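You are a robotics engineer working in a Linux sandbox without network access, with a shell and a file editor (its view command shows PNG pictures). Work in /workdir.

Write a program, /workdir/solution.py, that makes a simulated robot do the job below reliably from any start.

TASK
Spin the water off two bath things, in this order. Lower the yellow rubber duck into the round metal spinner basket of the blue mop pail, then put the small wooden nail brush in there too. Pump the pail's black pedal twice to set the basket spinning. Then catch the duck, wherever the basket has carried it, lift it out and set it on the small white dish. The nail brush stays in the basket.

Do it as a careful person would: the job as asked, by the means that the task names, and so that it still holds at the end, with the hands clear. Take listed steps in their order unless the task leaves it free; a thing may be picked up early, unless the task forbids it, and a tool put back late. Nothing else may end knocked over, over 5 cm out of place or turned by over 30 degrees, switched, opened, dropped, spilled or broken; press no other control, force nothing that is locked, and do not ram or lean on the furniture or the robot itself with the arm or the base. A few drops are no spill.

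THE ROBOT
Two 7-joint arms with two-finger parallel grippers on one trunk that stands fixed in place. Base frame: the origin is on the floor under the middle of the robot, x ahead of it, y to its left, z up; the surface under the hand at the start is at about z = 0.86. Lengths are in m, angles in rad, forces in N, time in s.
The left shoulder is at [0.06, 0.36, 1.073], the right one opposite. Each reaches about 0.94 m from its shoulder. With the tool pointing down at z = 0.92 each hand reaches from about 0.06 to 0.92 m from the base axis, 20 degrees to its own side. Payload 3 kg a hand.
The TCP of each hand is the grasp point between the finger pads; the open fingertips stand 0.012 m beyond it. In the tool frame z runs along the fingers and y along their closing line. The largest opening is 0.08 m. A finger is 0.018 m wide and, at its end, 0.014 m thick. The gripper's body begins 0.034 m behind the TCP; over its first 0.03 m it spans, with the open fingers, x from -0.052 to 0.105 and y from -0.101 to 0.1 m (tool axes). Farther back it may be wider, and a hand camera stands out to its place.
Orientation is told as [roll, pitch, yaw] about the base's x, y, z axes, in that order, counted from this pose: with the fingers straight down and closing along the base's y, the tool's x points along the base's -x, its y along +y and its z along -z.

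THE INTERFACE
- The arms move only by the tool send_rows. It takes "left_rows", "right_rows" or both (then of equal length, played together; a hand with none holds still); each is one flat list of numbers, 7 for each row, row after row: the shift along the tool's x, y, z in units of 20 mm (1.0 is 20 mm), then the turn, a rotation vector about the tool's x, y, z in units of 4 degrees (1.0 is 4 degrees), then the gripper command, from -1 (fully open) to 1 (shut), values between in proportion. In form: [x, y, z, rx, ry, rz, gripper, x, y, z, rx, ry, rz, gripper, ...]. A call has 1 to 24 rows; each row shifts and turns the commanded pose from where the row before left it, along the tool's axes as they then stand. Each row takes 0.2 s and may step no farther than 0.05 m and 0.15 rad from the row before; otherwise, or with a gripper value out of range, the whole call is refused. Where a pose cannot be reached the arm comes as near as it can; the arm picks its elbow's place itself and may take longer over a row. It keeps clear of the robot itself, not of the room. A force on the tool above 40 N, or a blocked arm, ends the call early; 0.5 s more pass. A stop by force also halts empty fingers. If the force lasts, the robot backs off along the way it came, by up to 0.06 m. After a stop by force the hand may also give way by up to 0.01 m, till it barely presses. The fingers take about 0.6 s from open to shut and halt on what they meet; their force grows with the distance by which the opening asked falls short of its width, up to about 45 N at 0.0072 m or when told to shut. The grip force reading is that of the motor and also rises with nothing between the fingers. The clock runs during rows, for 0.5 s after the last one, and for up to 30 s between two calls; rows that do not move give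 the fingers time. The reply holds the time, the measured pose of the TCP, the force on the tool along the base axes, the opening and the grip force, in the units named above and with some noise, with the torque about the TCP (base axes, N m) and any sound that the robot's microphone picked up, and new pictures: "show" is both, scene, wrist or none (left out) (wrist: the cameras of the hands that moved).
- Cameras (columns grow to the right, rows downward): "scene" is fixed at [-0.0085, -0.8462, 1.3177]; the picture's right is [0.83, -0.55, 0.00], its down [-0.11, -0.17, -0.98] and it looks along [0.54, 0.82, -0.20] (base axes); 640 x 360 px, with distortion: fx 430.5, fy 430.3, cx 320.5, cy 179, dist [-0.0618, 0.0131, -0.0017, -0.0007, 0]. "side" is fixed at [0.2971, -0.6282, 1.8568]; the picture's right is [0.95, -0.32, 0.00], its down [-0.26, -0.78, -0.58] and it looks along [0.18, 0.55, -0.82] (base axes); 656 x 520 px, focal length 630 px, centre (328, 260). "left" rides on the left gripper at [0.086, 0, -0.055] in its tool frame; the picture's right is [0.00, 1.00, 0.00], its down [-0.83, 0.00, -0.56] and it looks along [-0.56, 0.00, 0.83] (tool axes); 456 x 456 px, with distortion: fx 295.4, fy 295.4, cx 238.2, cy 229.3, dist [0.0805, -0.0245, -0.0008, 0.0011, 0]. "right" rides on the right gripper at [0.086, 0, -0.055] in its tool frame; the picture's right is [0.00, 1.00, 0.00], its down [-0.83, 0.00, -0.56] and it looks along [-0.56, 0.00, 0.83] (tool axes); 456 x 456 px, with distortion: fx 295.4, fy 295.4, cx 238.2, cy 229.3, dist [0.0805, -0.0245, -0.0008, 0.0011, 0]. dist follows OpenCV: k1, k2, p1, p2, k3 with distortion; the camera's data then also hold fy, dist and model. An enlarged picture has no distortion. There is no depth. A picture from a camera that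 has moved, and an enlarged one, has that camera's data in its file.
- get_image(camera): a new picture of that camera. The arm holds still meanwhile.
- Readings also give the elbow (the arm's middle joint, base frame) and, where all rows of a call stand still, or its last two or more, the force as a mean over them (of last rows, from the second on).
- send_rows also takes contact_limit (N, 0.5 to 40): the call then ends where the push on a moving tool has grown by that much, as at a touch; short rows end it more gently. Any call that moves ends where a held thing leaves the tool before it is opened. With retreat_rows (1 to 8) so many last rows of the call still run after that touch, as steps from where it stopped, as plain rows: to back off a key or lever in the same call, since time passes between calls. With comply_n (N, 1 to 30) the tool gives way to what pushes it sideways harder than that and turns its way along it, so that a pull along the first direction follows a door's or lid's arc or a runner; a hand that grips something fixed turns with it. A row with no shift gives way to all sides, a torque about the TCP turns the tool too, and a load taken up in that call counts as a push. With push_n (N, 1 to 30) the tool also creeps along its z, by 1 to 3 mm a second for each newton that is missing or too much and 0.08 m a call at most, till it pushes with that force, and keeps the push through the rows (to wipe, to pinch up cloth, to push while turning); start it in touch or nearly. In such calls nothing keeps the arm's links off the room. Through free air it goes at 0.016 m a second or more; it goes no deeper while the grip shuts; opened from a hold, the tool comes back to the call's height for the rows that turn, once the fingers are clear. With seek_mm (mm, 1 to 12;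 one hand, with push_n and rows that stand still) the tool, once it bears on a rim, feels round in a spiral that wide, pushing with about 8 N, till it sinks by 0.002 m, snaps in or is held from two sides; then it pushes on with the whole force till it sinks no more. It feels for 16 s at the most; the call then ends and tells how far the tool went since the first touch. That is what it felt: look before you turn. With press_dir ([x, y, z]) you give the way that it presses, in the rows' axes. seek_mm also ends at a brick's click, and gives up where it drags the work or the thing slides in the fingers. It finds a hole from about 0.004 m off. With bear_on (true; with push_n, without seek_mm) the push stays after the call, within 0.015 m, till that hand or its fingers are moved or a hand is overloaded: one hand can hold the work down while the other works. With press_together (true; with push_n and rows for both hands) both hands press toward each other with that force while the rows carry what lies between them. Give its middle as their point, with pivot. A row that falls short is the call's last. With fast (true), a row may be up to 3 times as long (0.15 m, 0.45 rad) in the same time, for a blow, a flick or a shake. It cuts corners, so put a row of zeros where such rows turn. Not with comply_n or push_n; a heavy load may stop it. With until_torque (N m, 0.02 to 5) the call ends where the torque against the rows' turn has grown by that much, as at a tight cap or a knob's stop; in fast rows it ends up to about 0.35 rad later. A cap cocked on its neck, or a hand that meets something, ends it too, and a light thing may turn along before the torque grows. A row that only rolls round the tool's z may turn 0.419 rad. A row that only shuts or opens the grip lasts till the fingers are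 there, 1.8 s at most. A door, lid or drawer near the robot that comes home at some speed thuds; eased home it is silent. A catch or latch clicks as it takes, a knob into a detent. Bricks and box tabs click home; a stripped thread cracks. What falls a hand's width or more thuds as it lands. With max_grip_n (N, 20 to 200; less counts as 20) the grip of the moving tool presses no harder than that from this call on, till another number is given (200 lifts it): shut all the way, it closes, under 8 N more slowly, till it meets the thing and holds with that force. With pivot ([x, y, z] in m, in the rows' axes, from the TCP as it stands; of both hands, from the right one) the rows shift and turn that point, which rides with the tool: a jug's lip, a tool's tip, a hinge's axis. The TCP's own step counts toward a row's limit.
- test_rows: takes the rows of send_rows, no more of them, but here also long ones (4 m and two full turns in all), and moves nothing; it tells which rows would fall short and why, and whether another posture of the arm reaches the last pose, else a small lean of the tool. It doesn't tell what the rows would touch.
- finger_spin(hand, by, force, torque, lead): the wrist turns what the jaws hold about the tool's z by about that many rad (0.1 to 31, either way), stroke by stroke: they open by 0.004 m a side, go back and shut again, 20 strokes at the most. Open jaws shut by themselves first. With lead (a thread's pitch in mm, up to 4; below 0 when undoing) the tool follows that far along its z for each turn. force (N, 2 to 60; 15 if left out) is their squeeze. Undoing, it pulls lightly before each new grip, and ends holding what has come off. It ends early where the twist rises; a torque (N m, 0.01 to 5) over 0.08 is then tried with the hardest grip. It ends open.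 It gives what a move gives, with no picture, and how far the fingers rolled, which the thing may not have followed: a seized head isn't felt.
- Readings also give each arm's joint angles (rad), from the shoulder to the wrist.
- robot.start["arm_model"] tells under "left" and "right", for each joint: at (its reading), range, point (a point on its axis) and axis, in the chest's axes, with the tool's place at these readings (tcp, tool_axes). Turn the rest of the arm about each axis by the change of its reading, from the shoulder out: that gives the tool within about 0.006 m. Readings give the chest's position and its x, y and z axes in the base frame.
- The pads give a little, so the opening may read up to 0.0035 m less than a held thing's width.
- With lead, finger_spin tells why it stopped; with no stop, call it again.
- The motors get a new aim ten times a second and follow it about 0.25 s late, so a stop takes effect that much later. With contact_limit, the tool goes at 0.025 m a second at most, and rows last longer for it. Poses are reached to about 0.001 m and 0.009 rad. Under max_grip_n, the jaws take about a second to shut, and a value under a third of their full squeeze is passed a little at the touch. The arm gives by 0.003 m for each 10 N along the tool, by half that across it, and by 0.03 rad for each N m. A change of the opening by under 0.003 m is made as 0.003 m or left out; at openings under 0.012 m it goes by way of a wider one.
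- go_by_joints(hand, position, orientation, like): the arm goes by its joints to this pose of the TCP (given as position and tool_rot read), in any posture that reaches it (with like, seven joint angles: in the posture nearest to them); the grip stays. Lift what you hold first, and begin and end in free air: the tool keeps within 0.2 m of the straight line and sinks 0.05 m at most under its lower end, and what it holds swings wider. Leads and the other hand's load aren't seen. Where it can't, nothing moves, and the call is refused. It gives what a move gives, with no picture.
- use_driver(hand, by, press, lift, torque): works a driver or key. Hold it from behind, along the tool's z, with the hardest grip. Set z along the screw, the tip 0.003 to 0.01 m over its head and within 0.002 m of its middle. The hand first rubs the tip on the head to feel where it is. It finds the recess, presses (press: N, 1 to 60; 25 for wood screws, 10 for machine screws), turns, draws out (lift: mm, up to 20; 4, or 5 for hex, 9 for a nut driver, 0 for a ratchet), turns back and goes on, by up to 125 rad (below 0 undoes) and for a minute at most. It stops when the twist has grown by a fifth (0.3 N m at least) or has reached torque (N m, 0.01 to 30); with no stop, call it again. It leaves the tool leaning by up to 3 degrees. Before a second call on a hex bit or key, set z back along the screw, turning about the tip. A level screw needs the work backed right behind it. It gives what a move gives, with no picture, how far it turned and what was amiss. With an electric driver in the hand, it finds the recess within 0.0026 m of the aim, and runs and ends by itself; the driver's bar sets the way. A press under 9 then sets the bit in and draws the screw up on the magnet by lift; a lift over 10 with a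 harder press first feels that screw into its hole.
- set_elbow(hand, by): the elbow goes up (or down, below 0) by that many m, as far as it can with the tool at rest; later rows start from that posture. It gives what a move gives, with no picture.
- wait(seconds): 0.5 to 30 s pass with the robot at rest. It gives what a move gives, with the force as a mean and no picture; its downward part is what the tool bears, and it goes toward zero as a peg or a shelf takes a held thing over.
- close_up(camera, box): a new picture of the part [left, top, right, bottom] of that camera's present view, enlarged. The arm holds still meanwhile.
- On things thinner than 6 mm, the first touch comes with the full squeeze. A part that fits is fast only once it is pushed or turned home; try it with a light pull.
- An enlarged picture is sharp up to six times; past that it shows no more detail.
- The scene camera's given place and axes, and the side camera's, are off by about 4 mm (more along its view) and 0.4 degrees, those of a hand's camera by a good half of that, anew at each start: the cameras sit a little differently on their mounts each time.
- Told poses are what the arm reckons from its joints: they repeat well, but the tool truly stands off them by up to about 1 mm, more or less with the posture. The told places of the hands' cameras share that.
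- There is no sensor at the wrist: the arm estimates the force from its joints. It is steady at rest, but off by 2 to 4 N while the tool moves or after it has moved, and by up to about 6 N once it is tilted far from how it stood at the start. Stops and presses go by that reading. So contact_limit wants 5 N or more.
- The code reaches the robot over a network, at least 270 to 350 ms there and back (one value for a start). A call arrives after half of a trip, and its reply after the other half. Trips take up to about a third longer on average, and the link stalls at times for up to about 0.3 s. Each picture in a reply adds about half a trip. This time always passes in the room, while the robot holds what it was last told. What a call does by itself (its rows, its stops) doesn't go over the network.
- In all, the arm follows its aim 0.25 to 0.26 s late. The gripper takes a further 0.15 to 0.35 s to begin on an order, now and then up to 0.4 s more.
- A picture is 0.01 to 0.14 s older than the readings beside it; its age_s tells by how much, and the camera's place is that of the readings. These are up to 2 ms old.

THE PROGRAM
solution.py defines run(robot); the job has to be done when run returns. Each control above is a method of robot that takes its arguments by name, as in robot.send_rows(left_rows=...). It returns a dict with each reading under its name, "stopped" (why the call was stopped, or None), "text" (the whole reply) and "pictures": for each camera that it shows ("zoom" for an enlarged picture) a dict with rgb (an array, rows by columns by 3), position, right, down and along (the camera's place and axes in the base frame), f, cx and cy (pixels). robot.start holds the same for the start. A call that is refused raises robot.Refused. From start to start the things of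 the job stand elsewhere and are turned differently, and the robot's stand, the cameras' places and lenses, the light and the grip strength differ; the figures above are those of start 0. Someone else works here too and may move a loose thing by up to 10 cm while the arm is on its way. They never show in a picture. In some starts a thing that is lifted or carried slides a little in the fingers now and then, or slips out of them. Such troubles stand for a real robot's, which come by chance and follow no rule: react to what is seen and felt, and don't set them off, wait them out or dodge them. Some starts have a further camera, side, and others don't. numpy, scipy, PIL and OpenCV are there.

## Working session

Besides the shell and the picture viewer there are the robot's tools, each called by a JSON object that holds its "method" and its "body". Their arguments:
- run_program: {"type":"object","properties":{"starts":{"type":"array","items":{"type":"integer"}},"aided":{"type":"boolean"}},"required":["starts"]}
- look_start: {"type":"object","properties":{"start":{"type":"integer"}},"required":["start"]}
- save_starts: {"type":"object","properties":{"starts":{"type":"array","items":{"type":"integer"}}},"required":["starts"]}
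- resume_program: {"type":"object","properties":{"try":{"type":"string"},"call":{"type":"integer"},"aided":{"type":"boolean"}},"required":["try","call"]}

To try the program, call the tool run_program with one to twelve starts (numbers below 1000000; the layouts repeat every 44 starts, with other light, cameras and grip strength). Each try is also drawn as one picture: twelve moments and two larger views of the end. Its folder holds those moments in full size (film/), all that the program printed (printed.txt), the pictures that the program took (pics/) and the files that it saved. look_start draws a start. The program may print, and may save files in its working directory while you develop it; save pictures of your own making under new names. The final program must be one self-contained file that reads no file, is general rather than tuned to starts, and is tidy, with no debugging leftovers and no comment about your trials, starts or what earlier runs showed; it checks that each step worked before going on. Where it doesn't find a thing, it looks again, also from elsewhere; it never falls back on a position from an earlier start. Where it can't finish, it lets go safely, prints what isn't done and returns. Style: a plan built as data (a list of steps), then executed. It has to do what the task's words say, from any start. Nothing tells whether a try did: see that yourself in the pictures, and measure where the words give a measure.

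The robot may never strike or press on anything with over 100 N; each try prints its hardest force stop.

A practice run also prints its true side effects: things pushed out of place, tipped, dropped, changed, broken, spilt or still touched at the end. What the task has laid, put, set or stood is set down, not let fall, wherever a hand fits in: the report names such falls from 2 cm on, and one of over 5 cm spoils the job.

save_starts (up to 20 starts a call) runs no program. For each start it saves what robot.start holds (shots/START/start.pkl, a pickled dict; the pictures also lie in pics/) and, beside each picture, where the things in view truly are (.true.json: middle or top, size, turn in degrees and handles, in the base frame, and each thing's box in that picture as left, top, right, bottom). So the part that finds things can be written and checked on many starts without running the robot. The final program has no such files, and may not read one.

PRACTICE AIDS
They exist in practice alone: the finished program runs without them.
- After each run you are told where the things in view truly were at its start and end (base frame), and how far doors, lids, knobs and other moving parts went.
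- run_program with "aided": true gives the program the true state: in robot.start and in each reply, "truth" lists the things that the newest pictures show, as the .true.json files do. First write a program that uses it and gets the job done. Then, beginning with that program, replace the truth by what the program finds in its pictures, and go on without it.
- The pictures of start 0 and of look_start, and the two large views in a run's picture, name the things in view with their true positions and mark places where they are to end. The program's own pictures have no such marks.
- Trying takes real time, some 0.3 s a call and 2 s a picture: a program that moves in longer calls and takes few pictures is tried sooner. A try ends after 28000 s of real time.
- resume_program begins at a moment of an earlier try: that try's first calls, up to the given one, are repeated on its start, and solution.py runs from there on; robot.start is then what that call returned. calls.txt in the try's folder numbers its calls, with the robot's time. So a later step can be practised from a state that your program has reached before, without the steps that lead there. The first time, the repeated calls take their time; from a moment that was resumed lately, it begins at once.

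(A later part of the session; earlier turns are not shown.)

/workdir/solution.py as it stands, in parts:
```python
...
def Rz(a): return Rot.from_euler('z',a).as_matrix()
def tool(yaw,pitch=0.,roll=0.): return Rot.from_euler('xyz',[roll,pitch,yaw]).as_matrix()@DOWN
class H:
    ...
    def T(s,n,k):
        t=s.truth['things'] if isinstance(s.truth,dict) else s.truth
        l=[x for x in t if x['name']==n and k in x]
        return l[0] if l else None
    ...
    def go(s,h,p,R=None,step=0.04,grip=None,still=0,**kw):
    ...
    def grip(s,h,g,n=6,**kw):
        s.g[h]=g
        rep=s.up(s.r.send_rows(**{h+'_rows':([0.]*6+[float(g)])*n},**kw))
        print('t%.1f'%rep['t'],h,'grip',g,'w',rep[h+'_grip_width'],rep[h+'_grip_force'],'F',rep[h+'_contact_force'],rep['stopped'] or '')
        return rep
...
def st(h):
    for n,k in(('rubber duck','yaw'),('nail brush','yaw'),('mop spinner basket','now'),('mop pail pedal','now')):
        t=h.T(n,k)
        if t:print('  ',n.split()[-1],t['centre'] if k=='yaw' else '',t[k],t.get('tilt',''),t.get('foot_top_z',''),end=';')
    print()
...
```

```bash
cd /workdir && cat solution.py && cat tab.py && python3 tab.py && cat grid.py mont.py
```

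```text
import numpy as np, cv2, pickle
from scipy.spatial.transform import Rotation as Rot
DOWN=np.diag([-1.,1.,-1.])
def Rz(a): return Rot.from_euler('z',a).as_matrix()
def tool(yaw,pitch=0.,roll=0.): return Rot.from_euler('xyz',[roll,pitch,yaw]).as_matrix()@DOWN
class H:
    def __init__(s,robot):
        s.r=robot;s.last=robot.start;s.g={'left':-1.,'right':-1.};s.truth=robot.start.get('truth')
    def up(s,rep):
        if 't' in rep:s.last=rep
        for l in rep['text'].split('\n'):
            if not l.startswith(('taken','stops so','t:','left_','right_','chest','left joints allow','right joints allow')):print('  NOTE',l)
        if rep.get('truth'): s.truth=rep['truth']
        return rep
    def T(s,n,k):
        t=s.truth['things'] if isinstance(s.truth,dict) else s.truth
        l=[x for x in t if x['name']==n and k in x]
        return l[0] if l else None
    def pose(s,h):
        return np.array(s.last[h+'_position']),Rot.from_euler('xyz',s.last[h+'_tool_rot']).as_matrix()@DOWN
    def go(s,h,p,R=None,step=0.04,grip=None,still=0,**kw):
        p0,R0=s.pose(h);p=np.array(p,float)
        if R is None:R=R0
        if grip is not None:s.g[h]=grip
        rv=Rot.from_matrix(R0.T@R).as_rotvec()
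        n=max(1,int(np.ceil(np.linalg.norm(p-p0)/step)),int(np.ceil(np.linalg.norm(rv)/0.14)))
        rows=[]
        for i in range(n):
            Ri=R0@Rot.from_rotvec(rv*i/n).as_matrix()
            rows.append(list(Ri.T@(p-p0)/n/0.02)+list(rv/n/np.radians(4))+[s.g[h]])
        rows+=[[0]*6+[s.g[h]]]*still
        for i in range(0,len(rows),24):
            k=dict(kw)
            if i+24<len(rows):k.pop('show',None)
            rep=s.up(s.r.send_rows(**{h+'_rows':[float(x) for r in rows[i:i+24] for x in r]},**k))
            if rep['stopped']:break
        q,Q=s.pose(h)
        print('t%.1f'%rep['t'],h,'to',p.round(4),'err',((q-p)*1e3).round(1),'rot',np.degrees(Rot.from_matrix(Q.T@R).magnitude()).round(2),'F',rep[h+'_contact_force'],'w',rep[h+'_grip_width'],rep[h+'_grip_force'],rep['stopped'] or '')
        return rep
    def grip(s,h,g,n=6,**kw):
        s.g[h]=g
        rep=s.up(s.r.send_rows(**{h+'_rows':([0.]*6+[float(g)])*n},**kw))
        print('t%.1f'%rep['t'],h,'grip',g,'w',rep[h+'_grip_width'],rep[h+'_grip_force'],'F',rep[h+'_contact_force'],rep['stopped'] or '')
        return rep
def project(c,P):
    P=np.asarray(P,float)-c['position']
    z=P@c['along'];x=P@c['right']/z;y=P@c['down']/z
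    return np.array([c['cx']+c['f']*x,c['cy']+c['f']*y])
def zoom(h,cam,c,P,half):
    u=project(c,P)
    H_,W_=c['rgb'].shape[:2]
    box=[int(max(0,u[0]-half)),int(max(0,u[1]-half)),int(min(W_,u[0]+half)),int(min(H_,u[1]+half))]
    return h.r.close_up(camera=cam,box=box)

def st(h):
    for n,k in(('rubber duck','yaw'),('nail brush','yaw'),('mop spinner basket','now'),('mop pail pedal','now')):
        t=h.T(n,k)
        if t:print('  ',n.split()[-1],t['centre'] if k=='yaw' else '',t[k],t.get('tilt',''),t.get('foot_top_z',''),end=';')
    print()
Z=np.array([0,0,1.])
import io,contextlib
def load(h,a,C):
    h.go('left',[0.35,0.45,1.3],tool(0))
    for k in range(5):
        D=h.T('rubber duck','yaw');yaw=np.radians(D['yaw'])
        head=np.array(D['centre'])+Rz(yaw)@[0.0162,0,0];head[2]=0.86+0.0534
        h.go(a,h.pose(a)[0]*[1,1,0]+Z*1.21,grip=-1)
        h.go(a,head+Z*0.3,tool(yaw))
        h.go(a,head+Z*0.08,show='wrist')
        if h.T('rubber duck','yaw')['centre']!=D['centre']:continue
        h.go(a,head+Z*0.004,step=0.02,contact_limit=6,show='wrist')
        if h.T('rubber duck','yaw')['centre']!=D['centre']:continue
        h.grip(a,1,8,max_grip_n=20)
        r=h.go(a,head+Z*0.3,step=0.02)
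        if not r['stopped']:break
        h.go(a,h.pose(a)[0]*[1,1,0]+Z*1.21,grip=-1,show='wrist')
    tgt=C+[-0.028,0,0.0574]
    h.go(a,tgt+Z*0.15,tool(0))
    h.go(a,tgt+Z*0.15+[0.028,0.026,0],tool(-np.pi/2+0.5));tgt=C+Rz(-np.pi/2+0.5)@[-0.018,0,0.0574]
    h.go(a,tgt+Z*0.15)
    h.go(a,tgt+Z*0.02,step=0.02,contact_limit=8)
    h.go(a,tgt,step=0.005,contact_limit=6)
    h.grip(a,-0.6,6)
    h.go(a,tgt+Z*0.18,show='wrist')
    for k in range(3):
        B=h.T('nail brush','yaw');yaw=np.radians(B['yaw'])%np.pi
        g=np.array(B['centre'])+Rz(yaw)@[0.025,0,0];g[2]=0.86+0.034
        R=tool(yaw,0.3)
        h.go(a,[0.5,0,1.214],tool(0.8))
        h.go(a,g+Z*0.32,tool(yaw))
        h.go(a,g-R[:,2]*0.08,R)
        h.go(a,g,R,step=0.02,contact_limit=6,show='wrist')
        if h.T('nail brush','yaw')['centre']==B['centre']:break
        h.go(a,g+Z*0.3)
    h.grip(a,1,8,max_grip_n=25)
    h.go(a,g+Z*0.03,step=0.01)
    r=h.go(a,g+Z*0.32,tool(yaw))
    tgt=C+Rz(0.5)@[0.015,-0.03,0.058]
    h.go(a,tgt+Z*0.15,tool(0.5))
    h.go(a,tgt+Z*0.02,step=0.02,contact_limit=8)
    h.go(a,tgt-Z*0.004,step=0.002,contact_limit=5)
    h.grip(a,-0.15,6)
    h.go(a,tgt+Z*0.2,show='wrist')
def run(robot):
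    h=H(robot);a='right'
    C=np.array(h.T('mop spinner basket','top')['top'])
    load(h,a,C)
    st(h);return
    P=h.T('mop pail pedal','pivot');pv=np.array(P['pivot']);ax=np.array(P['axis']);out=np.cross(ax,Z)
    def tcp(deg,R):
        t=np.radians(12-deg);e=out*np.cos(t)+Z*np.sin(t);n=Z*np.cos(t)-out*np.sin(t)
        return pv+e*0.088+n*0.007-R[:,2]*0.012
    yaw=np.arctan2(-out[1],-out[0]);R=tool(yaw,-0.3)
    h.go(a,tcp(0,R)*[1,1,0]+Z*1.25+out*0.05,R,grip=1)
    h.go(a,tcp(-10,R),step=0.02)
    h.go('left',[0.45,-0.05,1.25],tool(-0.9,0.1),show='wrist');st(h)
    for n in (16,10,6,4):
        rows=[];p=tcp(-10,R)
        for deg in (list(np.linspace(-10,41,n+1)[1:])+[41]+list(np.linspace(41,-10,4)[1:])+[-10])*2:
            q=tcp(deg,R);rows.append(list(R.T@(q-p)/0.02)+[0,0,0,1]);p=q
        b0=h.T('mop spinner basket','now')['now']
        for part in ([rows] if len(rows)<=24 else [rows[:len(rows)//2],rows[len(rows)//2:]]):
            r=h.up(robot.send_rows(right_rows=[float(x) for w in part for x in w]))
        print('pump',n,r['stopped'],end=' ')
        for i in range(3):
            r=h.up(robot.send_rows(left_rows=[0,0,0,0,0,0,-1],show='wrist'));print(r['t'],round(h.T('mop spinner basket','now')['now']-b0),end='; ')
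        robot.wait(seconds=8);h.up(robot.get_image(camera='left'));print(round(h.T('mop spinner basket','now')['now']-b0));st(h)
import pickle,json,glob,sys,os
for s in sorted(int(x) for x in os.listdir('shots')):
    d=pickle.load(open(f'shots/{s}/start.pkl','rb'))
    t=json.load(open(f'shots/{s}/pics/000_left.true.json'))['things']
    g=lambda n,k:[x for x in t if x['name']==n and k in x][0]
    du=g('rubber duck','yaw');b=g('nail brush','yaw');di=g('tablet dish','yaw');ba=g('mop spinner basket','top');p=g('mop pail pedal','pivot')
    f=lambda v:'(%.2f,%.2f)'%tuple(v[:2])
    print(s,'L',f(d['left_position']),'R',f(d['right_position']),'z%.2f'%du['foot_top_z'][0],'bask',f(ba['top']),int(ba['yaw']),'ped',f(p['handles'][0]),'duck',f(du['centre']),int(du['yaw']),'br',f(b['centre']),int(b['yaw']),'dish',f(di['centre']),'side' in d['pictures'], 'ch%.2f'%d['chest position'][2], du['size'] if du['size']!=[0.086,0.068,0.075] else '')
0 L (0.50,0.12) R (0.55,-0.33) z0.86 bask (0.53,-0.20) 1 ped (0.53,-0.45) duck (0.45,0.01) 42 br (0.47,0.14) -25 dish (0.58,0.38) True ch1.07 
1 L (0.46,0.15) R (0.45,-0.18) z0.86 bask (0.53,-0.20) 1 ped (0.53,-0.45) duck (0.44,0.13) 32 br (0.57,0.30) 14 dish (0.60,0.42) True ch1.07 
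2 L (0.45,0.18) R (0.59,-0.24) z0.86 bask (0.53,-0.10) 1 ped (0.53,-0.34) duck (0.53,0.14) 89 br (0.43,0.10) -94 dish (0.49,0.35) True ch1.07 
3 L (0.45,0.19) R (0.51,-0.15) z0.86 bask (0.73,-0.15) 1 ped (0.73,-0.40) duck (0.73,0.17) -90 br (0.63,0.26) 47 dish (0.73,0.41) True ch1.07 
4 L (0.42,0.24) R (0.48,-0.10) z0.86 bask (0.68,-0.05) 1 ped (0.68,-0.29) duck (0.75,0.17) -167 br (0.59,0.23) -48 dish (0.71,0.47) True ch1.07 
5 L (0.58,0.31) R (0.56,-0.18) z0.86 bask (0.73,-0.10) 1 ped (0.73,-0.34) duck (0.82,0.15) 167 br (0.64,0.34) -160 dish (0.73,0.52) True ch1.07 
6 L (0.50,0.17) R (0.55,-0.26) z0.86 bask (0.73,-0.20) 1 ped (0.73,-0.45) duck (0.63,0.04) -95 br (0.73,-0.01) -177 dish (0.65,0.27) True ch1.07 
7 L (0.50,0.21) R (0.55,-0.25) z0.86 bask (0.48,-0.15) 1 ped (0.48,-0.40) duck (0.54,0.07) 100 br (0.39,0.07) -87 dish (0.53,0.43) True ch1.07 
8 L (0.45,0.32) R (0.47,-0.11) z0.86 bask (0.73,-0.10) 1 ped (0.73,-0.34) duck (0.80,0.31) 83 br (0.64,0.30) 68 dish (0.78,0.49) True ch1.07 
9 L (0.45,0.17) R (0.54,-0.23) z0.86 bask (0.73,-0.15) 1 ped (0.73,-0.40) duck (0.78,0.11) 158 br (0.72,0.34) 10 dish (0.72,0.48) True ch1.07 
10 L (0.52,0.17) R (0.55,-0.35) z0.86 bask (0.53,-0.20) 1 ped (0.53,-0.45) duck (0.60,0.12) 179 br (0.60,-0.01) 171 dish (0.46,0.39) True ch1.07 
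11 L (0.52,0.25) R (0.52,-0.22) z0.86 bask (0.73,-0.10) 1 ped (0.73,-0.34) duck (0.75,0.22) -22 br (0.77,0.11) 178 dish (0.77,0.49) True ch1.07 
12 L (0.50,0.28) R (0.48,-0.08) z0.86 bask (0.68,-0.05) 1 ped (0.68,-0.29) duck (0.71,0.23) -38 br (0.58,0.38) 108 dish (0.70,0.41) True ch1.07 
13 L (0.52,0.36) R (0.55,-0.16) z0.86 bask (0.58,-0.05) 1 ped (0.58,-0.29) duck (0.70,0.22) -110 br (0.53,0.19) 1 dish (0.56,0.38) True ch1.07 
14 L (0.59,0.20) R (0.44,-0.20) z0.86 bask (0.48,-0.15) 1 ped (0.48,-0.40) duck (0.54,0.06) 96 br (0.38,0.12) -76 dish (0.41,0.37) True ch1.07 
15 L (0.49,0.28) R (0.44,-0.20) z0.86 bask (0.73,-0.10) 1 ped (0.73,-0.34) duck (0.65,0.21) 102 br (0.69,0.09) 31 dish (0.69,0.41) True ch1.07 
16 L (0.53,0.23) R (0.46,-0.14) z0.86 bask (0.43,-0.10) 1 ped (0.43,-0.34) duck (0.46,0.21) 120 br (0.40,0.10) 148 dish (0.48,0.43) True ch1.07 
17 L (0.40,0.42) R (0.34,0.02) z0.86 bask (0.59,0.45) 46 ped (0.76,0.27) duck (0.50,0.66) -140 br (0.29,0.66) 83 dish (0.18,0.76) True ch1.07 
18 L (0.33,-0.07) R (0.42,-0.44) z0.86 bask (0.45,-0.59) -44 ped (0.27,-0.76) duck (0.72,-0.42) -73 br (0.60,-0.37) 160 dish (0.77,-0.22) True ch1.07 
19 L (0.46,0.15) R (0.43,-0.23) z0.86 bask (0.63,-0.20) 1 ped (0.63,-0.45) duck (0.64,0.01) -157 br (0.69,0.29) -70 dish (0.72,0.15) True ch1.07 
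20 L (0.44,0.21) R (0.47,-0.12) z0.86 bask (0.68,-0.05) 1 ped (0.68,-0.29) duck (0.74,0.18) 149 br (0.61,0.19) 65 dish (0.65,0.60) True ch1.07 
21 L (0.50,0.27) R (0.46,-0.16) z0.86 bask (0.43,-0.10) 1 ped (0.43,-0.34) duck (0.43,0.31) -9 br (0.36,0.13) -86 dish (0.47,0.45) True ch1.07 
22 L (0.51,0.24) R (0.45,-0.18) z0.86 bask (0.48,-0.15) 1 ped (0.48,-0.40) duck (0.55,0.05) 84 br (0.38,0.29) -88 dish (0.50,0.33) True ch1.07 
23 L (0.50,0.22) R (0.60,-0.15) z0.86 bask (0.78,-0.05) 1 ped (0.78,-0.29) duck (0.88,0.27) -53 br (0.71,0.18) 159 dish (0.71,0.36) True ch1.07 
24 L (0.51,0.22) R (0.48,-0.25) z0.86 bask (0.48,-0.15) 1 ped (0.48,-0.40) duck (0.44,0.16) 109 br (0.50,0.07) 166 dish (0.43,0.48) True ch1.07 
25 L (0.41,-0.00) R (0.45,-0.48) z0.86 bask (0.52,-0.59) -44 ped (0.34,-0.76) duck (0.81,-0.41) -40 br (0.64,-0.32) 53 dish (0.76,-0.23) True ch1.07 
26 L (0.41,0.27) R (0.47,-0.11) z0.86 bask (0.68,-0.05) 1 ped (0.68,-0.29) duck (0.75,0.26) 44 br (0.59,0.16) -59 dish (0.74,0.51) True ch1.07 
27 L (0.43,0.22) R (0.47,-0.10) z0.86 bask (0.48,-0.15) 1 ped (0.48,-0.40) duck (0.53,0.21) -19 br (0.42,0.31) 124 dish (0.47,0.45) True ch1.07 
28 L (0.47,0.12) R (0.47,-0.22) z0.86 bask (0.53,-0.20) 1 ped (0.53,-0.45) duck (0.44,0.25) 84 br (0.45,-0.02) -174 dish (0.54,0.37) True ch1.07 
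29 L (0.46,0.48) R (0.33,0.04) z0.86 bask (0.62,0.41) 46 ped (0.80,0.24) duck (0.44,0.53) -3 br (0.21,0.72) 21 dish (0.12,0.84) True ch1.07 
30 L (0.49,0.21) R (0.51,-0.18) z0.86 bask (0.68,-0.15) 1 ped (0.68,-0.40) duck (0.63,0.27) 10 br (0.70,0.16) -140 dish (0.72,0.43) True ch1.07 
31 L (0.58,0.29) R (0.56,-0.25) z0.86 bask (0.73,-0.10) 1 ped (0.73,-0.34) duck (0.80,0.17) -23 br (0.67,0.14) 4 dish (0.75,0.49) True ch1.07 
32 L (0.50,0.15) R (0.50,-0.26) z0.86 bask (0.68,-0.15) 1 ped (0.68,-0.40) duck (0.75,0.11) 161 br (0.64,0.08) 63 dish (0.74,0.41) True ch1.07 
33 L (0.45,0.18) R (0.43,-0.22) z0.86 bask (0.48,-0.15) 1 ped (0.48,-0.40) duck (0.58,0.12) -180 br (0.41,0.09) 100 dish (0.54,0.28) True ch1.07 
34 L (0.52,0.17) R (0.46,-0.16) z0.86 bask (0.68,-0.15) 1 ped (0.68,-0.40) duck (0.63,0.07) -167 br (0.70,0.18) 144 dish (0.70,0.49) True ch1.07 
35 L (0.46,0.17) R (0.47,-0.27) z0.86 bask (0.48,-0.15) 1 ped (0.48,-0.40) duck (0.55,0.06) -54 br (0.40,0.12) -106 dish (0.45,0.34) True ch1.07 
36 L (0.48,0.22) R (0.53,-0.28) z0.86 bask (0.58,-0.15) 1 ped (0.58,-0.40) duck (0.55,0.31) -138 br (0.57,0.07) 7 dish (0.52,0.16) True ch1.07 
37 L (0.50,0.22) R (0.53,-0.27) z0.86 bask (0.53,-0.10) 1 ped (0.53,-0.34) duck (0.45,0.20) 3 br (0.51,0.10) 27 dish (0.52,0.34) True ch1.07 
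38 L (0.45,0.18) R (0.51,-0.20) z0.86 bask (0.48,-0.15) 1 ped (0.48,-0.40) duck (0.55,0.13) 90 br (0.42,0.17) 53 dish (0.47,0.43) True ch1.07 
39 L (0.49,0.24) R (0.46,-0.14) z0.86 bask (0.68,-0.15) 1 ped (0.68,-0.40) duck (0.78,0.09) 45 br (0.67,0.17) 126 dish (0.73,0.48) True ch1.07 
40 L (0.33,-0.05) R (0.44,-0.46) z0.86 bask (0.41,-0.62) -44 ped (0.24,-0.80) duck (0.61,-0.50) 151 br (0.53,-0.45) -144 dish (0.72,-0.23) True ch1.07 
41 L (0.44,0.20) R (0.49,-0.21) z0.86 bask (0.68,-0.10) 1 ped (0.68,-0.34) duck (0.70,0.20) 52 br (0.60,0.32) -114 dish (0.74,0.37) True ch1.07 
42 L (0.49,0.23) R (0.46,-0.15) z0.86 bask (0.73,-0.15) 1 ped (0.73,-0.40) duck (0.72,0.12) -159 br (0.64,0.33) -53 dish (0.80,0.37) True ch1.07 
43 L (0.59,0.38) R (0.51,-0.19) z0.86 bask (0.73,-0.10) 1 ped (0.73,-0.34) duck (0.75,0.31) 156 br (0.64,0.14) -143 dish (0.68,0.46) True ch1.07 
44 L (0.55,0.16) R (0.48,-0.29) z0.86 bask (0.53,-0.20) 1 ped (0.53,-0.45) duck (0.45,0.01) 42 br (0.47,0.14) -25 dish (0.58,0.38) True ch1.07 
45 L (0.46,0.17) R (0.54,-0.18) z0.86 bask (0.53,-0.20) 1 ped (0.53,-0.45) duck (0.44,0.13) 32 br (0.57,0.30) 14 dish (0.60,0.42) True ch1.07 
46 L (0.52,0.28) R (0.47,-0.13) z0.86 bask (0.53,-0.10) 1 ped (0.53,-0.34) duck (0.53,0.14) 89 br (0.43,0.10) -94 dish (0.49,0.35) True ch1.07 
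47 L (0.45,0.17) R (0.51,-0.21) z0.86 bask (0.73,-0.15) 1 ped (0.73,-0.40) duck (0.73,0.17) -90 br (0.63,0.26) 47 dish (0.73,0.41) True ch1.07 
61 L (0.31,0.43) R (0.33,0.07) z0.86 bask (0.59,0.45) 46 ped (0.76,0.27) duck (0.50,0.66) -140 br (0.29,0.66) 83 dish (0.18,0.76) True ch1.07 
62 L (0.48,-0.03) R (0.34,-0.46) z0.86 bask (0.45,-0.59) -44 ped (0.27,-0.76) duck (0.72,-0.42) -73 br (0.60,-0.37) 160 dish (0.77,-0.22) True ch1.07 
import sys,cv2,numpy as np
out,nc,h=sys.argv[1],int(sys.argv[2]),int(sys.argv[3])
ims=[]
for f in sys.argv[4:]:
    im=cv2.imread(f);im=cv2.resize(im,(int(im.shape[1]*h/im.shape[0]),h),interpolation=cv2.INTER_AREA if h<im.shape[0] else cv2.INTER_CUBIC)
    cv2.putText(im,f.split('/')[-1][:-4],(3,14),0,0.5,(0,0,255),1);ims.append(im)
rows=[np.hstack(ims[i:i+nc]) for i in range(0,len(ims),nc)]
w=max(r.shape[1] for r in rows)
cv2.imwrite(out,np.vstack([np.pad(r,((0,0),(0,w-r.shape[1]),(0,0))) for r in rows]))
import pickle,sys,cv2,numpy as np
rows=[]
for s in sys.argv[2:]:
    d=pickle.load(open(f'shots/{s}/start.pkl','rb'))
    ims=[]
    for c in ['scene','side','left','right']:
        im=d['pictures'][c]['rgb'][:,:,::-1]
        h=360
        im=cv2.resize(im,(int(im.shape[1]*h/im.shape[0]),h),interpolation=cv2.INTER_AREA).copy()
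        cv2.putText(im,f'{s} {c}',(5,20),0,0.6,(0,0,255),2)
        ims.append(im)
    rows.append(np.hstack(ims))
w=max(r.shape[1] for r in rows)
rows=[np.pad(r,((0,0),(0,w-r.shape[1]),(0,0))) for r in rows]
cv2.imwrite(sys.argv[1],np.vstack(rows))
```

View /workdir/start0/pics/000_side.png

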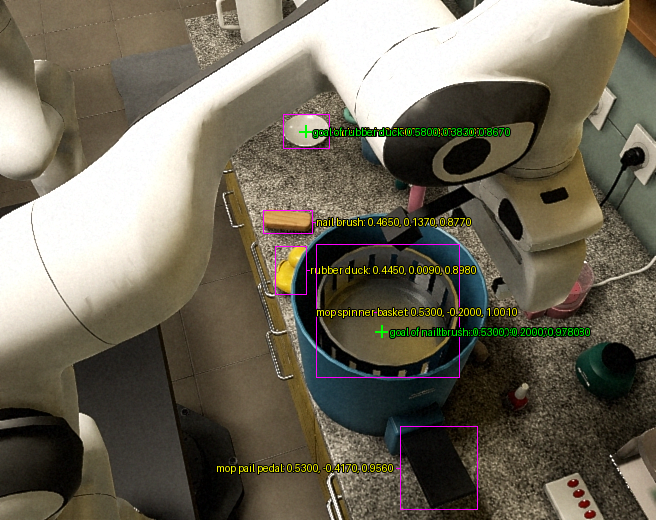

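```bash
cd /workdir && python3 mont.py view/a.png 0 5 17 40 && ls runs/*/ | head -80 && ls runs/004_start1/pics runs/012_start44/pics runs/013*/pics | grep png | head -80
```

```text
runs/004_start1/:
calls.txt
film
film.png
pics
printed.txt
solution.py

runs/005_start1/:
calls.txt
film
film.png
pics
printed.txt
solution.py

runs/006_start0/:
calls.txt
film
film.png
pics
printed.txt
solution.py

runs/007_start0/:
calls.txt
film
film.png
pics
printed.txt
solution.py

runs/008_start0/:
calls.txt
film
film.png
pics
printed.txt
solution.py

runs/008_start21/:
calls.txt
film
film.png
pics
printed.txt
solution.py

runs/008_start27/:
calls.txt
film
film.png
pics
printed.txt
solution.py

runs/008_start37/:
calls.txt
film
film.png
pics
printed.txt
solution.py

runs/009_start1/:
calls.txt
film
film.png
pics
printed.txt
solution.py

runs/009_start37/:
calls.txt
film
film.png
pics
printed.txt
solution.py

000_left.png
000_right.png
000_scene.png
000_side.png
001_left.png
002_zoom.png
003_left.png
004_zoom.png
005_left.png
007_zoom.png
008_left.png
009_zoom.png
010_left.png
012_zoom.png
013_left.png
014_zoom.png
015_left.png
017_zoom.png
018_left.png
019_zoom.png
020_left.png
022_zoom.png
024_right.png
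027_right.png
030_right.png
000_left.png
000_right.png
000_scene.png
000_side.png
005_right.png
006_right.png
019_right.png
025_right.png
037_right.png
042_left.png
047_left.png
048_left.png
049_left.png
052_left.png
056_left.png
057_left.png
058_left.png
061_left.png
063_left.png
064_left.png
066_left.png
069_left.png
071_left.png
072_left.png
073_left.png
077_left.png
000_left.png
000_right.png
000_scene.png
000_side.png
005_right.png
006_right.png
019_right.png
025_right.png
036_right.png
```

View /workdir/view/a.png

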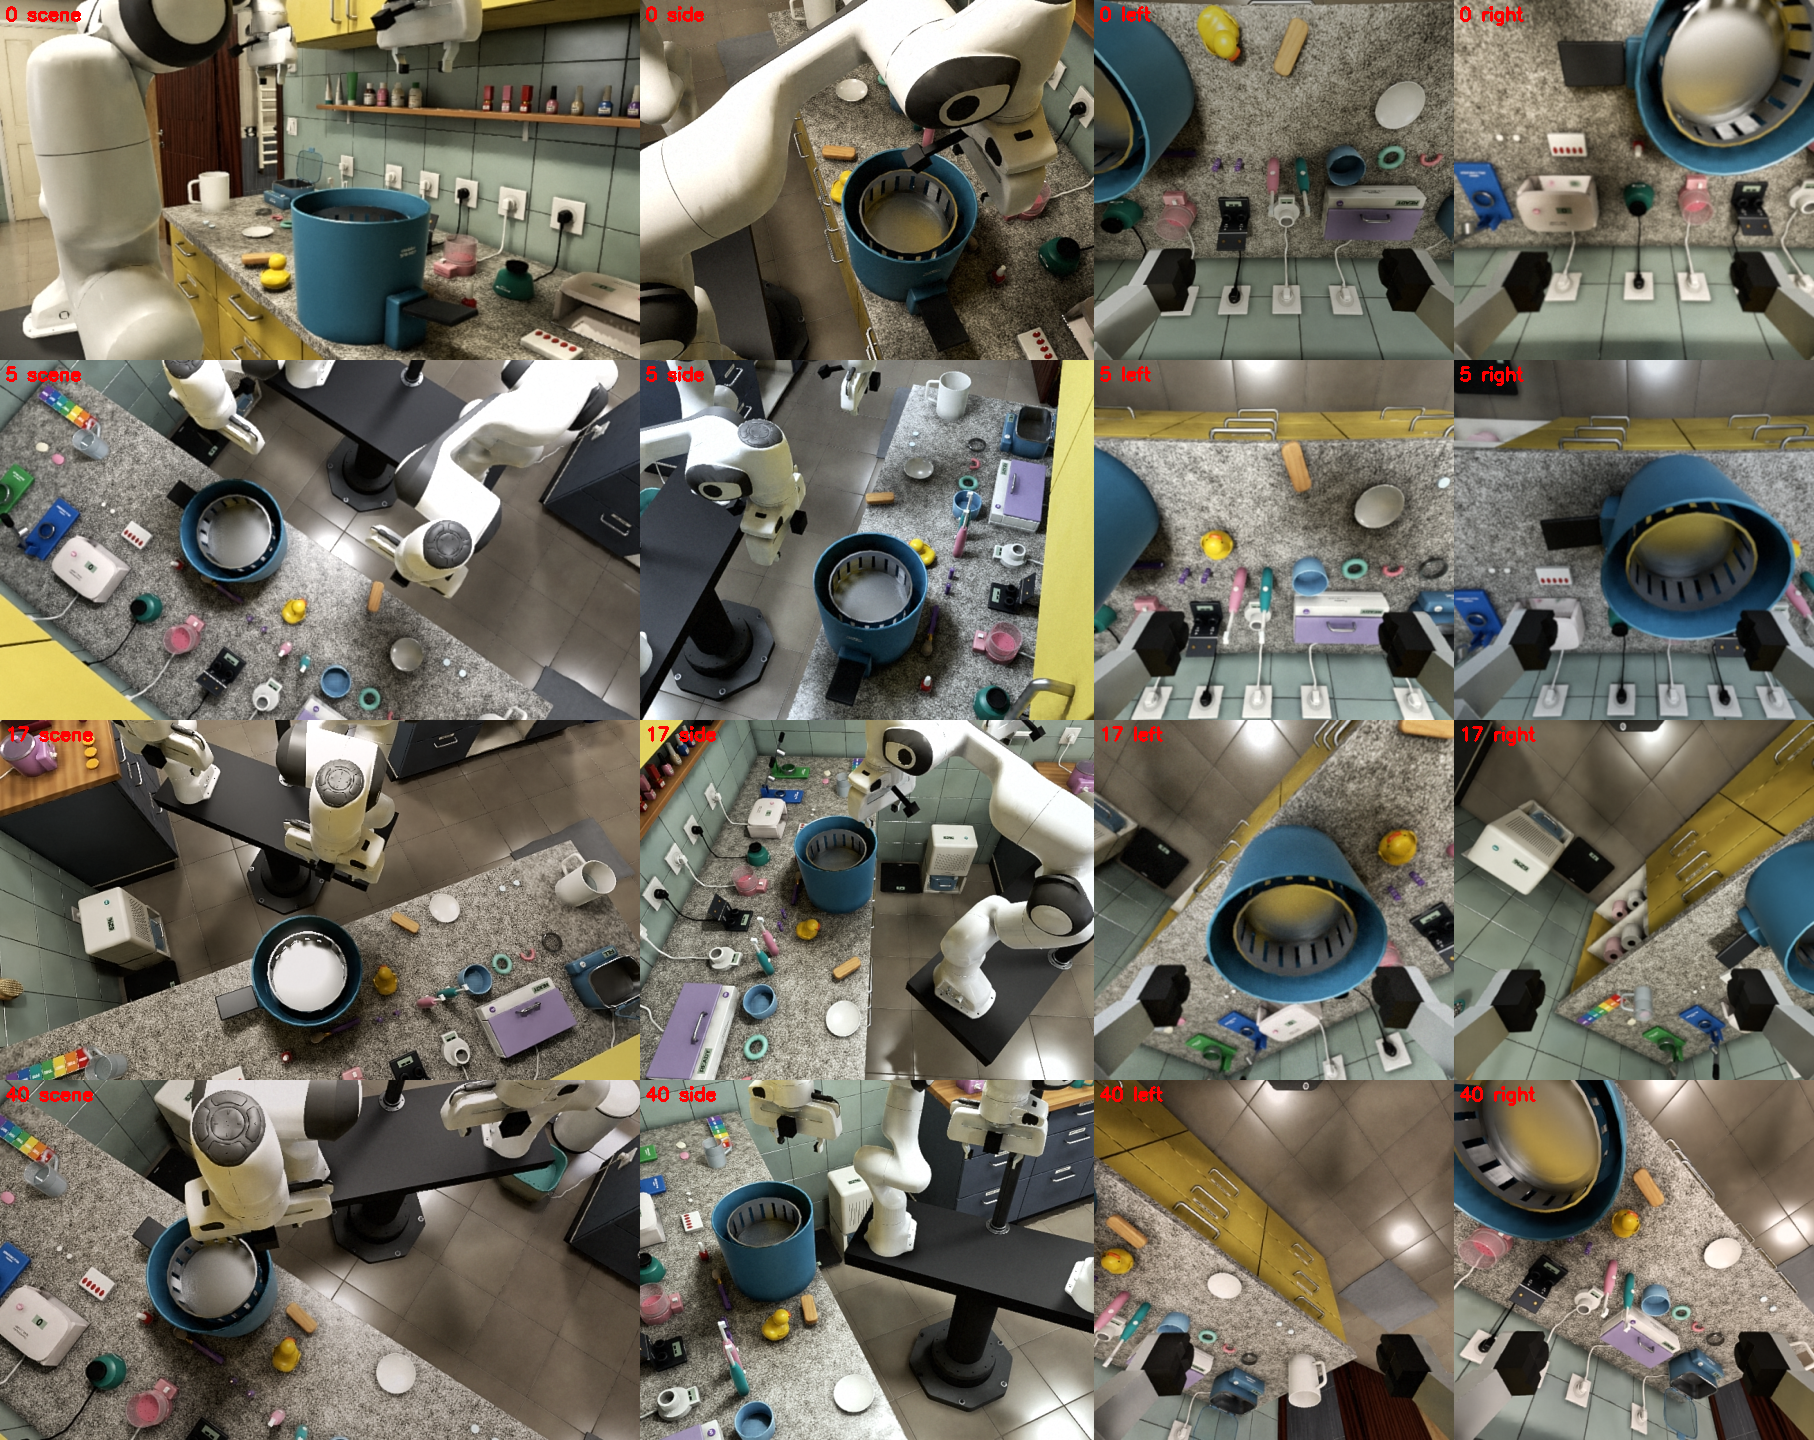

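```bash
cd /workdir && cp solution.py proto13.py && cat base.txt > solution.py && cat >> solution.py <<'EOF'
def run(robot):
    h=H(robot);a='left'
    h.go('right',[0.32,-0.6,1.25],tool(-0.7))
    def see(p,yaw=0):
        h.go(a,np.r_[p[:2],1.10],tool(yaw),show='wrist');st(h)
    def head():
        D=h.T('rubber duck','yaw');yaw=np.radians(D['yaw'])
        q=np.array(D['centre'])+Rz(yaw)@[0.0162,0,0];q[2]=0.86+0.0534
        return q,yaw
    h.go(a,[0.45,0.2,1.2],tool(0),show='wrist')
    # brush: skewed grips
    for skew,off in((20,0.025),(-35,0.025),(45,0.02),(-30,0.033)):
        B=h.T('nail brush','yaw');yaw=(np.radians(B['yaw'])+np.pi/2)%np.pi-np.pi/2
        g=np.array(B['centre'])+Rz(yaw)@[-off,0,0];g[2]=0.86+0.034
        R=tool(yaw+np.radians(skew))
        h.go(a,g+Z*0.1,R,grip=-1)
        h.go(a,g,R,step=0.02,contact_limit=6)
        print('SKEW',skew,off,np.degrees(yaw)+skew)
        h.grip(a,1,8,max_grip_n=25,show='wrist');st(h)
        h.go(a,g+Z*0.06,step=0.02,show='wrist');st(h)
        q=np.array([0.40,0.25,0.86+0.035])
        h.go(a,q+Z*0.06,tool(0),show='wrist');st(h)
        h.go(a,q,step=0.02,contact_limit=6)
        h.grip(a,-1,5);see(q)
    # duck on the dish
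    q,yaw=head();d=np.array(h.T('tablet dish','yaw')['centre'])
    h.go(a,q+Z*0.15,tool(0),show='wrist');q,yaw=head();h.go(a,q+Z*0.004,step=0.02,contact_limit=6);h.grip(a,1,8,max_grip_n=20)
    h.go(a,q+Z*0.1,step=0.02)
    t=np.r_[d[:2],q[2]+0.004]+Rz(yaw)@[0.0162,0,0]
    h.go(a,t+Z*0.1,show='wrist');h.go(a,t-Z*0.002,step=0.02,contact_limit=5,show='wrist');st(h);h.grip(a,-0.6,6);see(t);print(h.T('rubber duck','yaw'))
    # duck on its side
    q,yaw=head();q[2]+=0.004
    h.go(a,q+Z*0.08,tool(0,0.7),grip=-1);h.go(a,q,step=0.02,contact_limit=6);h.grip(a,1,8,max_grip_n=20)
    h.go(a,q+Z*0.1,step=0.02)
    t=np.array([0.53,0.22,0.86+0.036])
    h.go(a,t+Z*0.1,tool(np.pi/2,0));h.go(a,t+Z*0.1,tool(np.pi/2,-0.85),show='wrist');st(h)
    h.go(a,t,step=0.02,contact_limit=5,show='wrist');st(h);h.grip(a,-1,6);h.go(a,t+Z*0.1);see(t);print(h.T('rubber duck','yaw'))
    robot.wait(seconds=3);see(t,1.0);print(h.T('rubber duck','yaw'))
EOF
```

```text
(no output)
```

{"method": "run_program", "body": {"starts": [38], "aided": true}}

```text
start 38: the program ran to its end; ended at 158 s after 54 calls; force stops 0; side effects: rubber duck was let fall 3 cm into its place; picture: runs/014_start38/film.png
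truly, at the start (base frame, m): rubber duck middle [0.545, 0.128, 0.898], turned 90.0 degrees; mop spinner basket top [0.48, -0.15, 0.978], turned 1.0 degrees; nail brush middle [0.424, 0.169, 0.877], turned 53.0 degrees; mop pail pedal middle [0.48, -0.367, 0.956], turned to -0.0 degrees (shut 0.0, open 42.0); tablet dish middle [0.47, 0.428, 0.867], turned 20.0 degrees; mop spinner basket middle [0.48, -0.15, 1.001], turned to 1.3 degrees (shut 0.0, open 360.0); spin mop pail middle [0.48, -0.16, 0.98], turned 0.0 degrees
truly, at the end (base frame, m): rubber duck middle [0.481, 0.424, 0.902], turned 96.0 degrees; mop spinner basket top [0.481, -0.153, 0.978], turned 1.0 degrees; nail brush middle [0.435, 0.259, 0.877], turned 19.0 degrees; mop pail pedal middle [0.48, -0.37, 0.956], turned to -0.0 degrees (shut 0.0, open 42.0); tablet dish middle [0.47, 0.428, 0.867], turned 20.0 degrees; toothbrush button middle [0.658, 0.22, 0.945], slid to -0.0 (shut 0.0, open 0.004); toothbrush button middle [0.658, 0.15, 0.945], slid to -0.0 (shut 0.0, open 0.004); electric toothbrush middle [0.675, 0.22, 0.966], turned -90.0 degrees; electric toothbrush middle [0.675, 0.15, 0.966], turned -90.0 degrees; retainer cup middle [0.67, 0.33, 0.888], turned -90.0 degrees; rechargeable battery middle [0.67, 0.06, 0.884], turned -90.0 degrees; steriliser start button middle [0.766, 0.325, 0.923], slid to -0.0 (shut 0.0, open 0.004); rechargeable battery middle [0.67, 0.005, 0.884], turned -90.0 degrees; teething ring middle [0.66, 0.45, 0.868], turned -90.0 degrees; toothbrush charger middle [0.833, 0.185, 0.884], turned -90.0 degrees; mop spinner basket middle [0.481, -0.153, 1.001], turned to 1.8 degrees (shut 0.0, open 360.0)
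truly, parts that move: mop pail pedal turns from 0 (shut) to 42 (open) degrees: -0 at the start, -0 to -0 on the way, -0 at the end; mop spinner basket turns from 0 (shut) to 360 (open) degrees: 1.3 at the start, 1.3 to 1.3 on the way, 1.3 at the end; toothbrush button slides from 0 (shut) to 4 (open) mm: -0 at the start, -0 to -0 on the way, -0 at the end; steriliser start button slides from 0 (shut) to 4 (open) mm: -0 at the start, -0 to -0 on the way, -0 at the end; nail polish drawer slides from 0 (shut) to 370 (open) mm: 0 at the start, 0 to 0 on the way, 0 at the end; toothbrush drawer slides from 0 (shut) to 370 (open) mm: 0 at the start, 0 to 0 on the way, 0 at the end; mop spinner basket turns from 0 (shut) to 360 (open) degrees: 1.8 at the start, 1.8 to 1.8 on the way, 1.8 at the end
-0.5, 8.0] w 0.0801 0.2 
t132.8 left grip 1 w 0.0475 16.9 F [-1.4, 1.0, 11.4] 
  NOTE stopped in row 5 (left hand): the held thing left the tool; the commanded pose is now the measured one
t134.3 left to [0.47   0.4412 1.0174] err [ -0.1  -0.5 -15.2] rot 0.48 F [-1.3, 0.2, 3.8] w 0.0416 0.2 stopped in row 5 (left hand): the held thing left the tool; the commanded pose is now the measured one
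t137.7 left to [0.53  0.22  0.996] err [-0.4  0.   0.2] rot 0.36 F [0.6, -0.7, 0.1] w 0.0 0.2 
  NOTE the left forearm leant on something, up to 19 N
  NOTE stopped in row 7 (left hand): the arm was blocked (forearm on something outside); the commanded pose is now the measured one
t142.2 left to [0.53  0.22  0.996] err [0.6 1.6 2.1] rot 14.5 F [3.3, -1.8, 0.9] w 0.0 0.1 stopped in row 7 (left hand): the arm was blocked (forearm on something outside); the commanded pose is now the measured one
   duck [0.481, 0.424, 0.902] 96.0 0 [0.864, 0.939];   brush [0.435, 0.259, 0.877] 19.0 0 [0.86, 0.894];   pedal  -0.0  ;
  NOTE the left forearm leant on something, up to 24 N
  NOTE stopped in row 1 (left hand): the arm was blocked (forearm on something outside); the commanded pose is now the measured one
t143.7 left to [0.53  0.22  0.896] err [ 0.5  2.6 93.7] rot 0.25 F [1.7, -3.2, 1.2] w 0.0 0.0 stopped in row 1 (left hand): the arm was blocked (forearm on something outside); the commanded pose is now the measured one
   duck [0.481, 0.424, 0.902] 96.0 0 [0.864, 0.939];   brush [0.435, 0.259, 0.877] 19.0 0 [0.86, 0.894];   pedal  -0.0  ;
  NOTE the left forearm leant on something, up to 14 N
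t146.7 left grip -1 w 0.0794 0.1 F [2.0, -3.0, 0.7] 
t147.7 left to [0.53  0.22  0.996] err [ 0.2 -0.3  0. ] rot 0.08 F [1.2, -2.1, -0.7] w 0.0794 0.0 
t150.8 left to [0.53 0.22 1.1 ] err [-0.8  0.5  0.4] rot 0.42 F [-0.6, 0.4, 1.0] w 0.0794 0.0 
   duck [0.481, 0.424, 0.902] 96.0 0 [0.864, 0.939];   brush [0.435, 0.259, 0.877] 19.0 0 [0.86, 0.894];   basket  1.8  ;   pedal  -0.0  ;
{'name': 'rubber duck', 'centre': [0.481, 0.424, 0.902], 'size': [0.086, 0.068, 0.075], 'yaw': 96.0, 'tilt': 0, 'foot_top_z': [0.864, 0.939]}
t157.3 left to [0.53 0.22 1.1 ] err [ 1.  0. -1.] rot 0.44 F [0.6, -0.7, -0.4] w 0.0794 0.0 
   duck [0.481, 0.424, 0.902] 96.0 0 [0.864, 0.939];   brush [0.435, 0.259, 0.877] 19.0 0 [0.86, 0.894];   basket  1.8  ;   pedal  -0.0  ;
{'name': 'rubber duck', 'centre': [0.481, 0.424, 0.902], 'size': [0.086, 0.068, 0.075], 'yaw': 96.0, 'tilt': 0, 'foot_top_z': [0.864, 0.939]}
```

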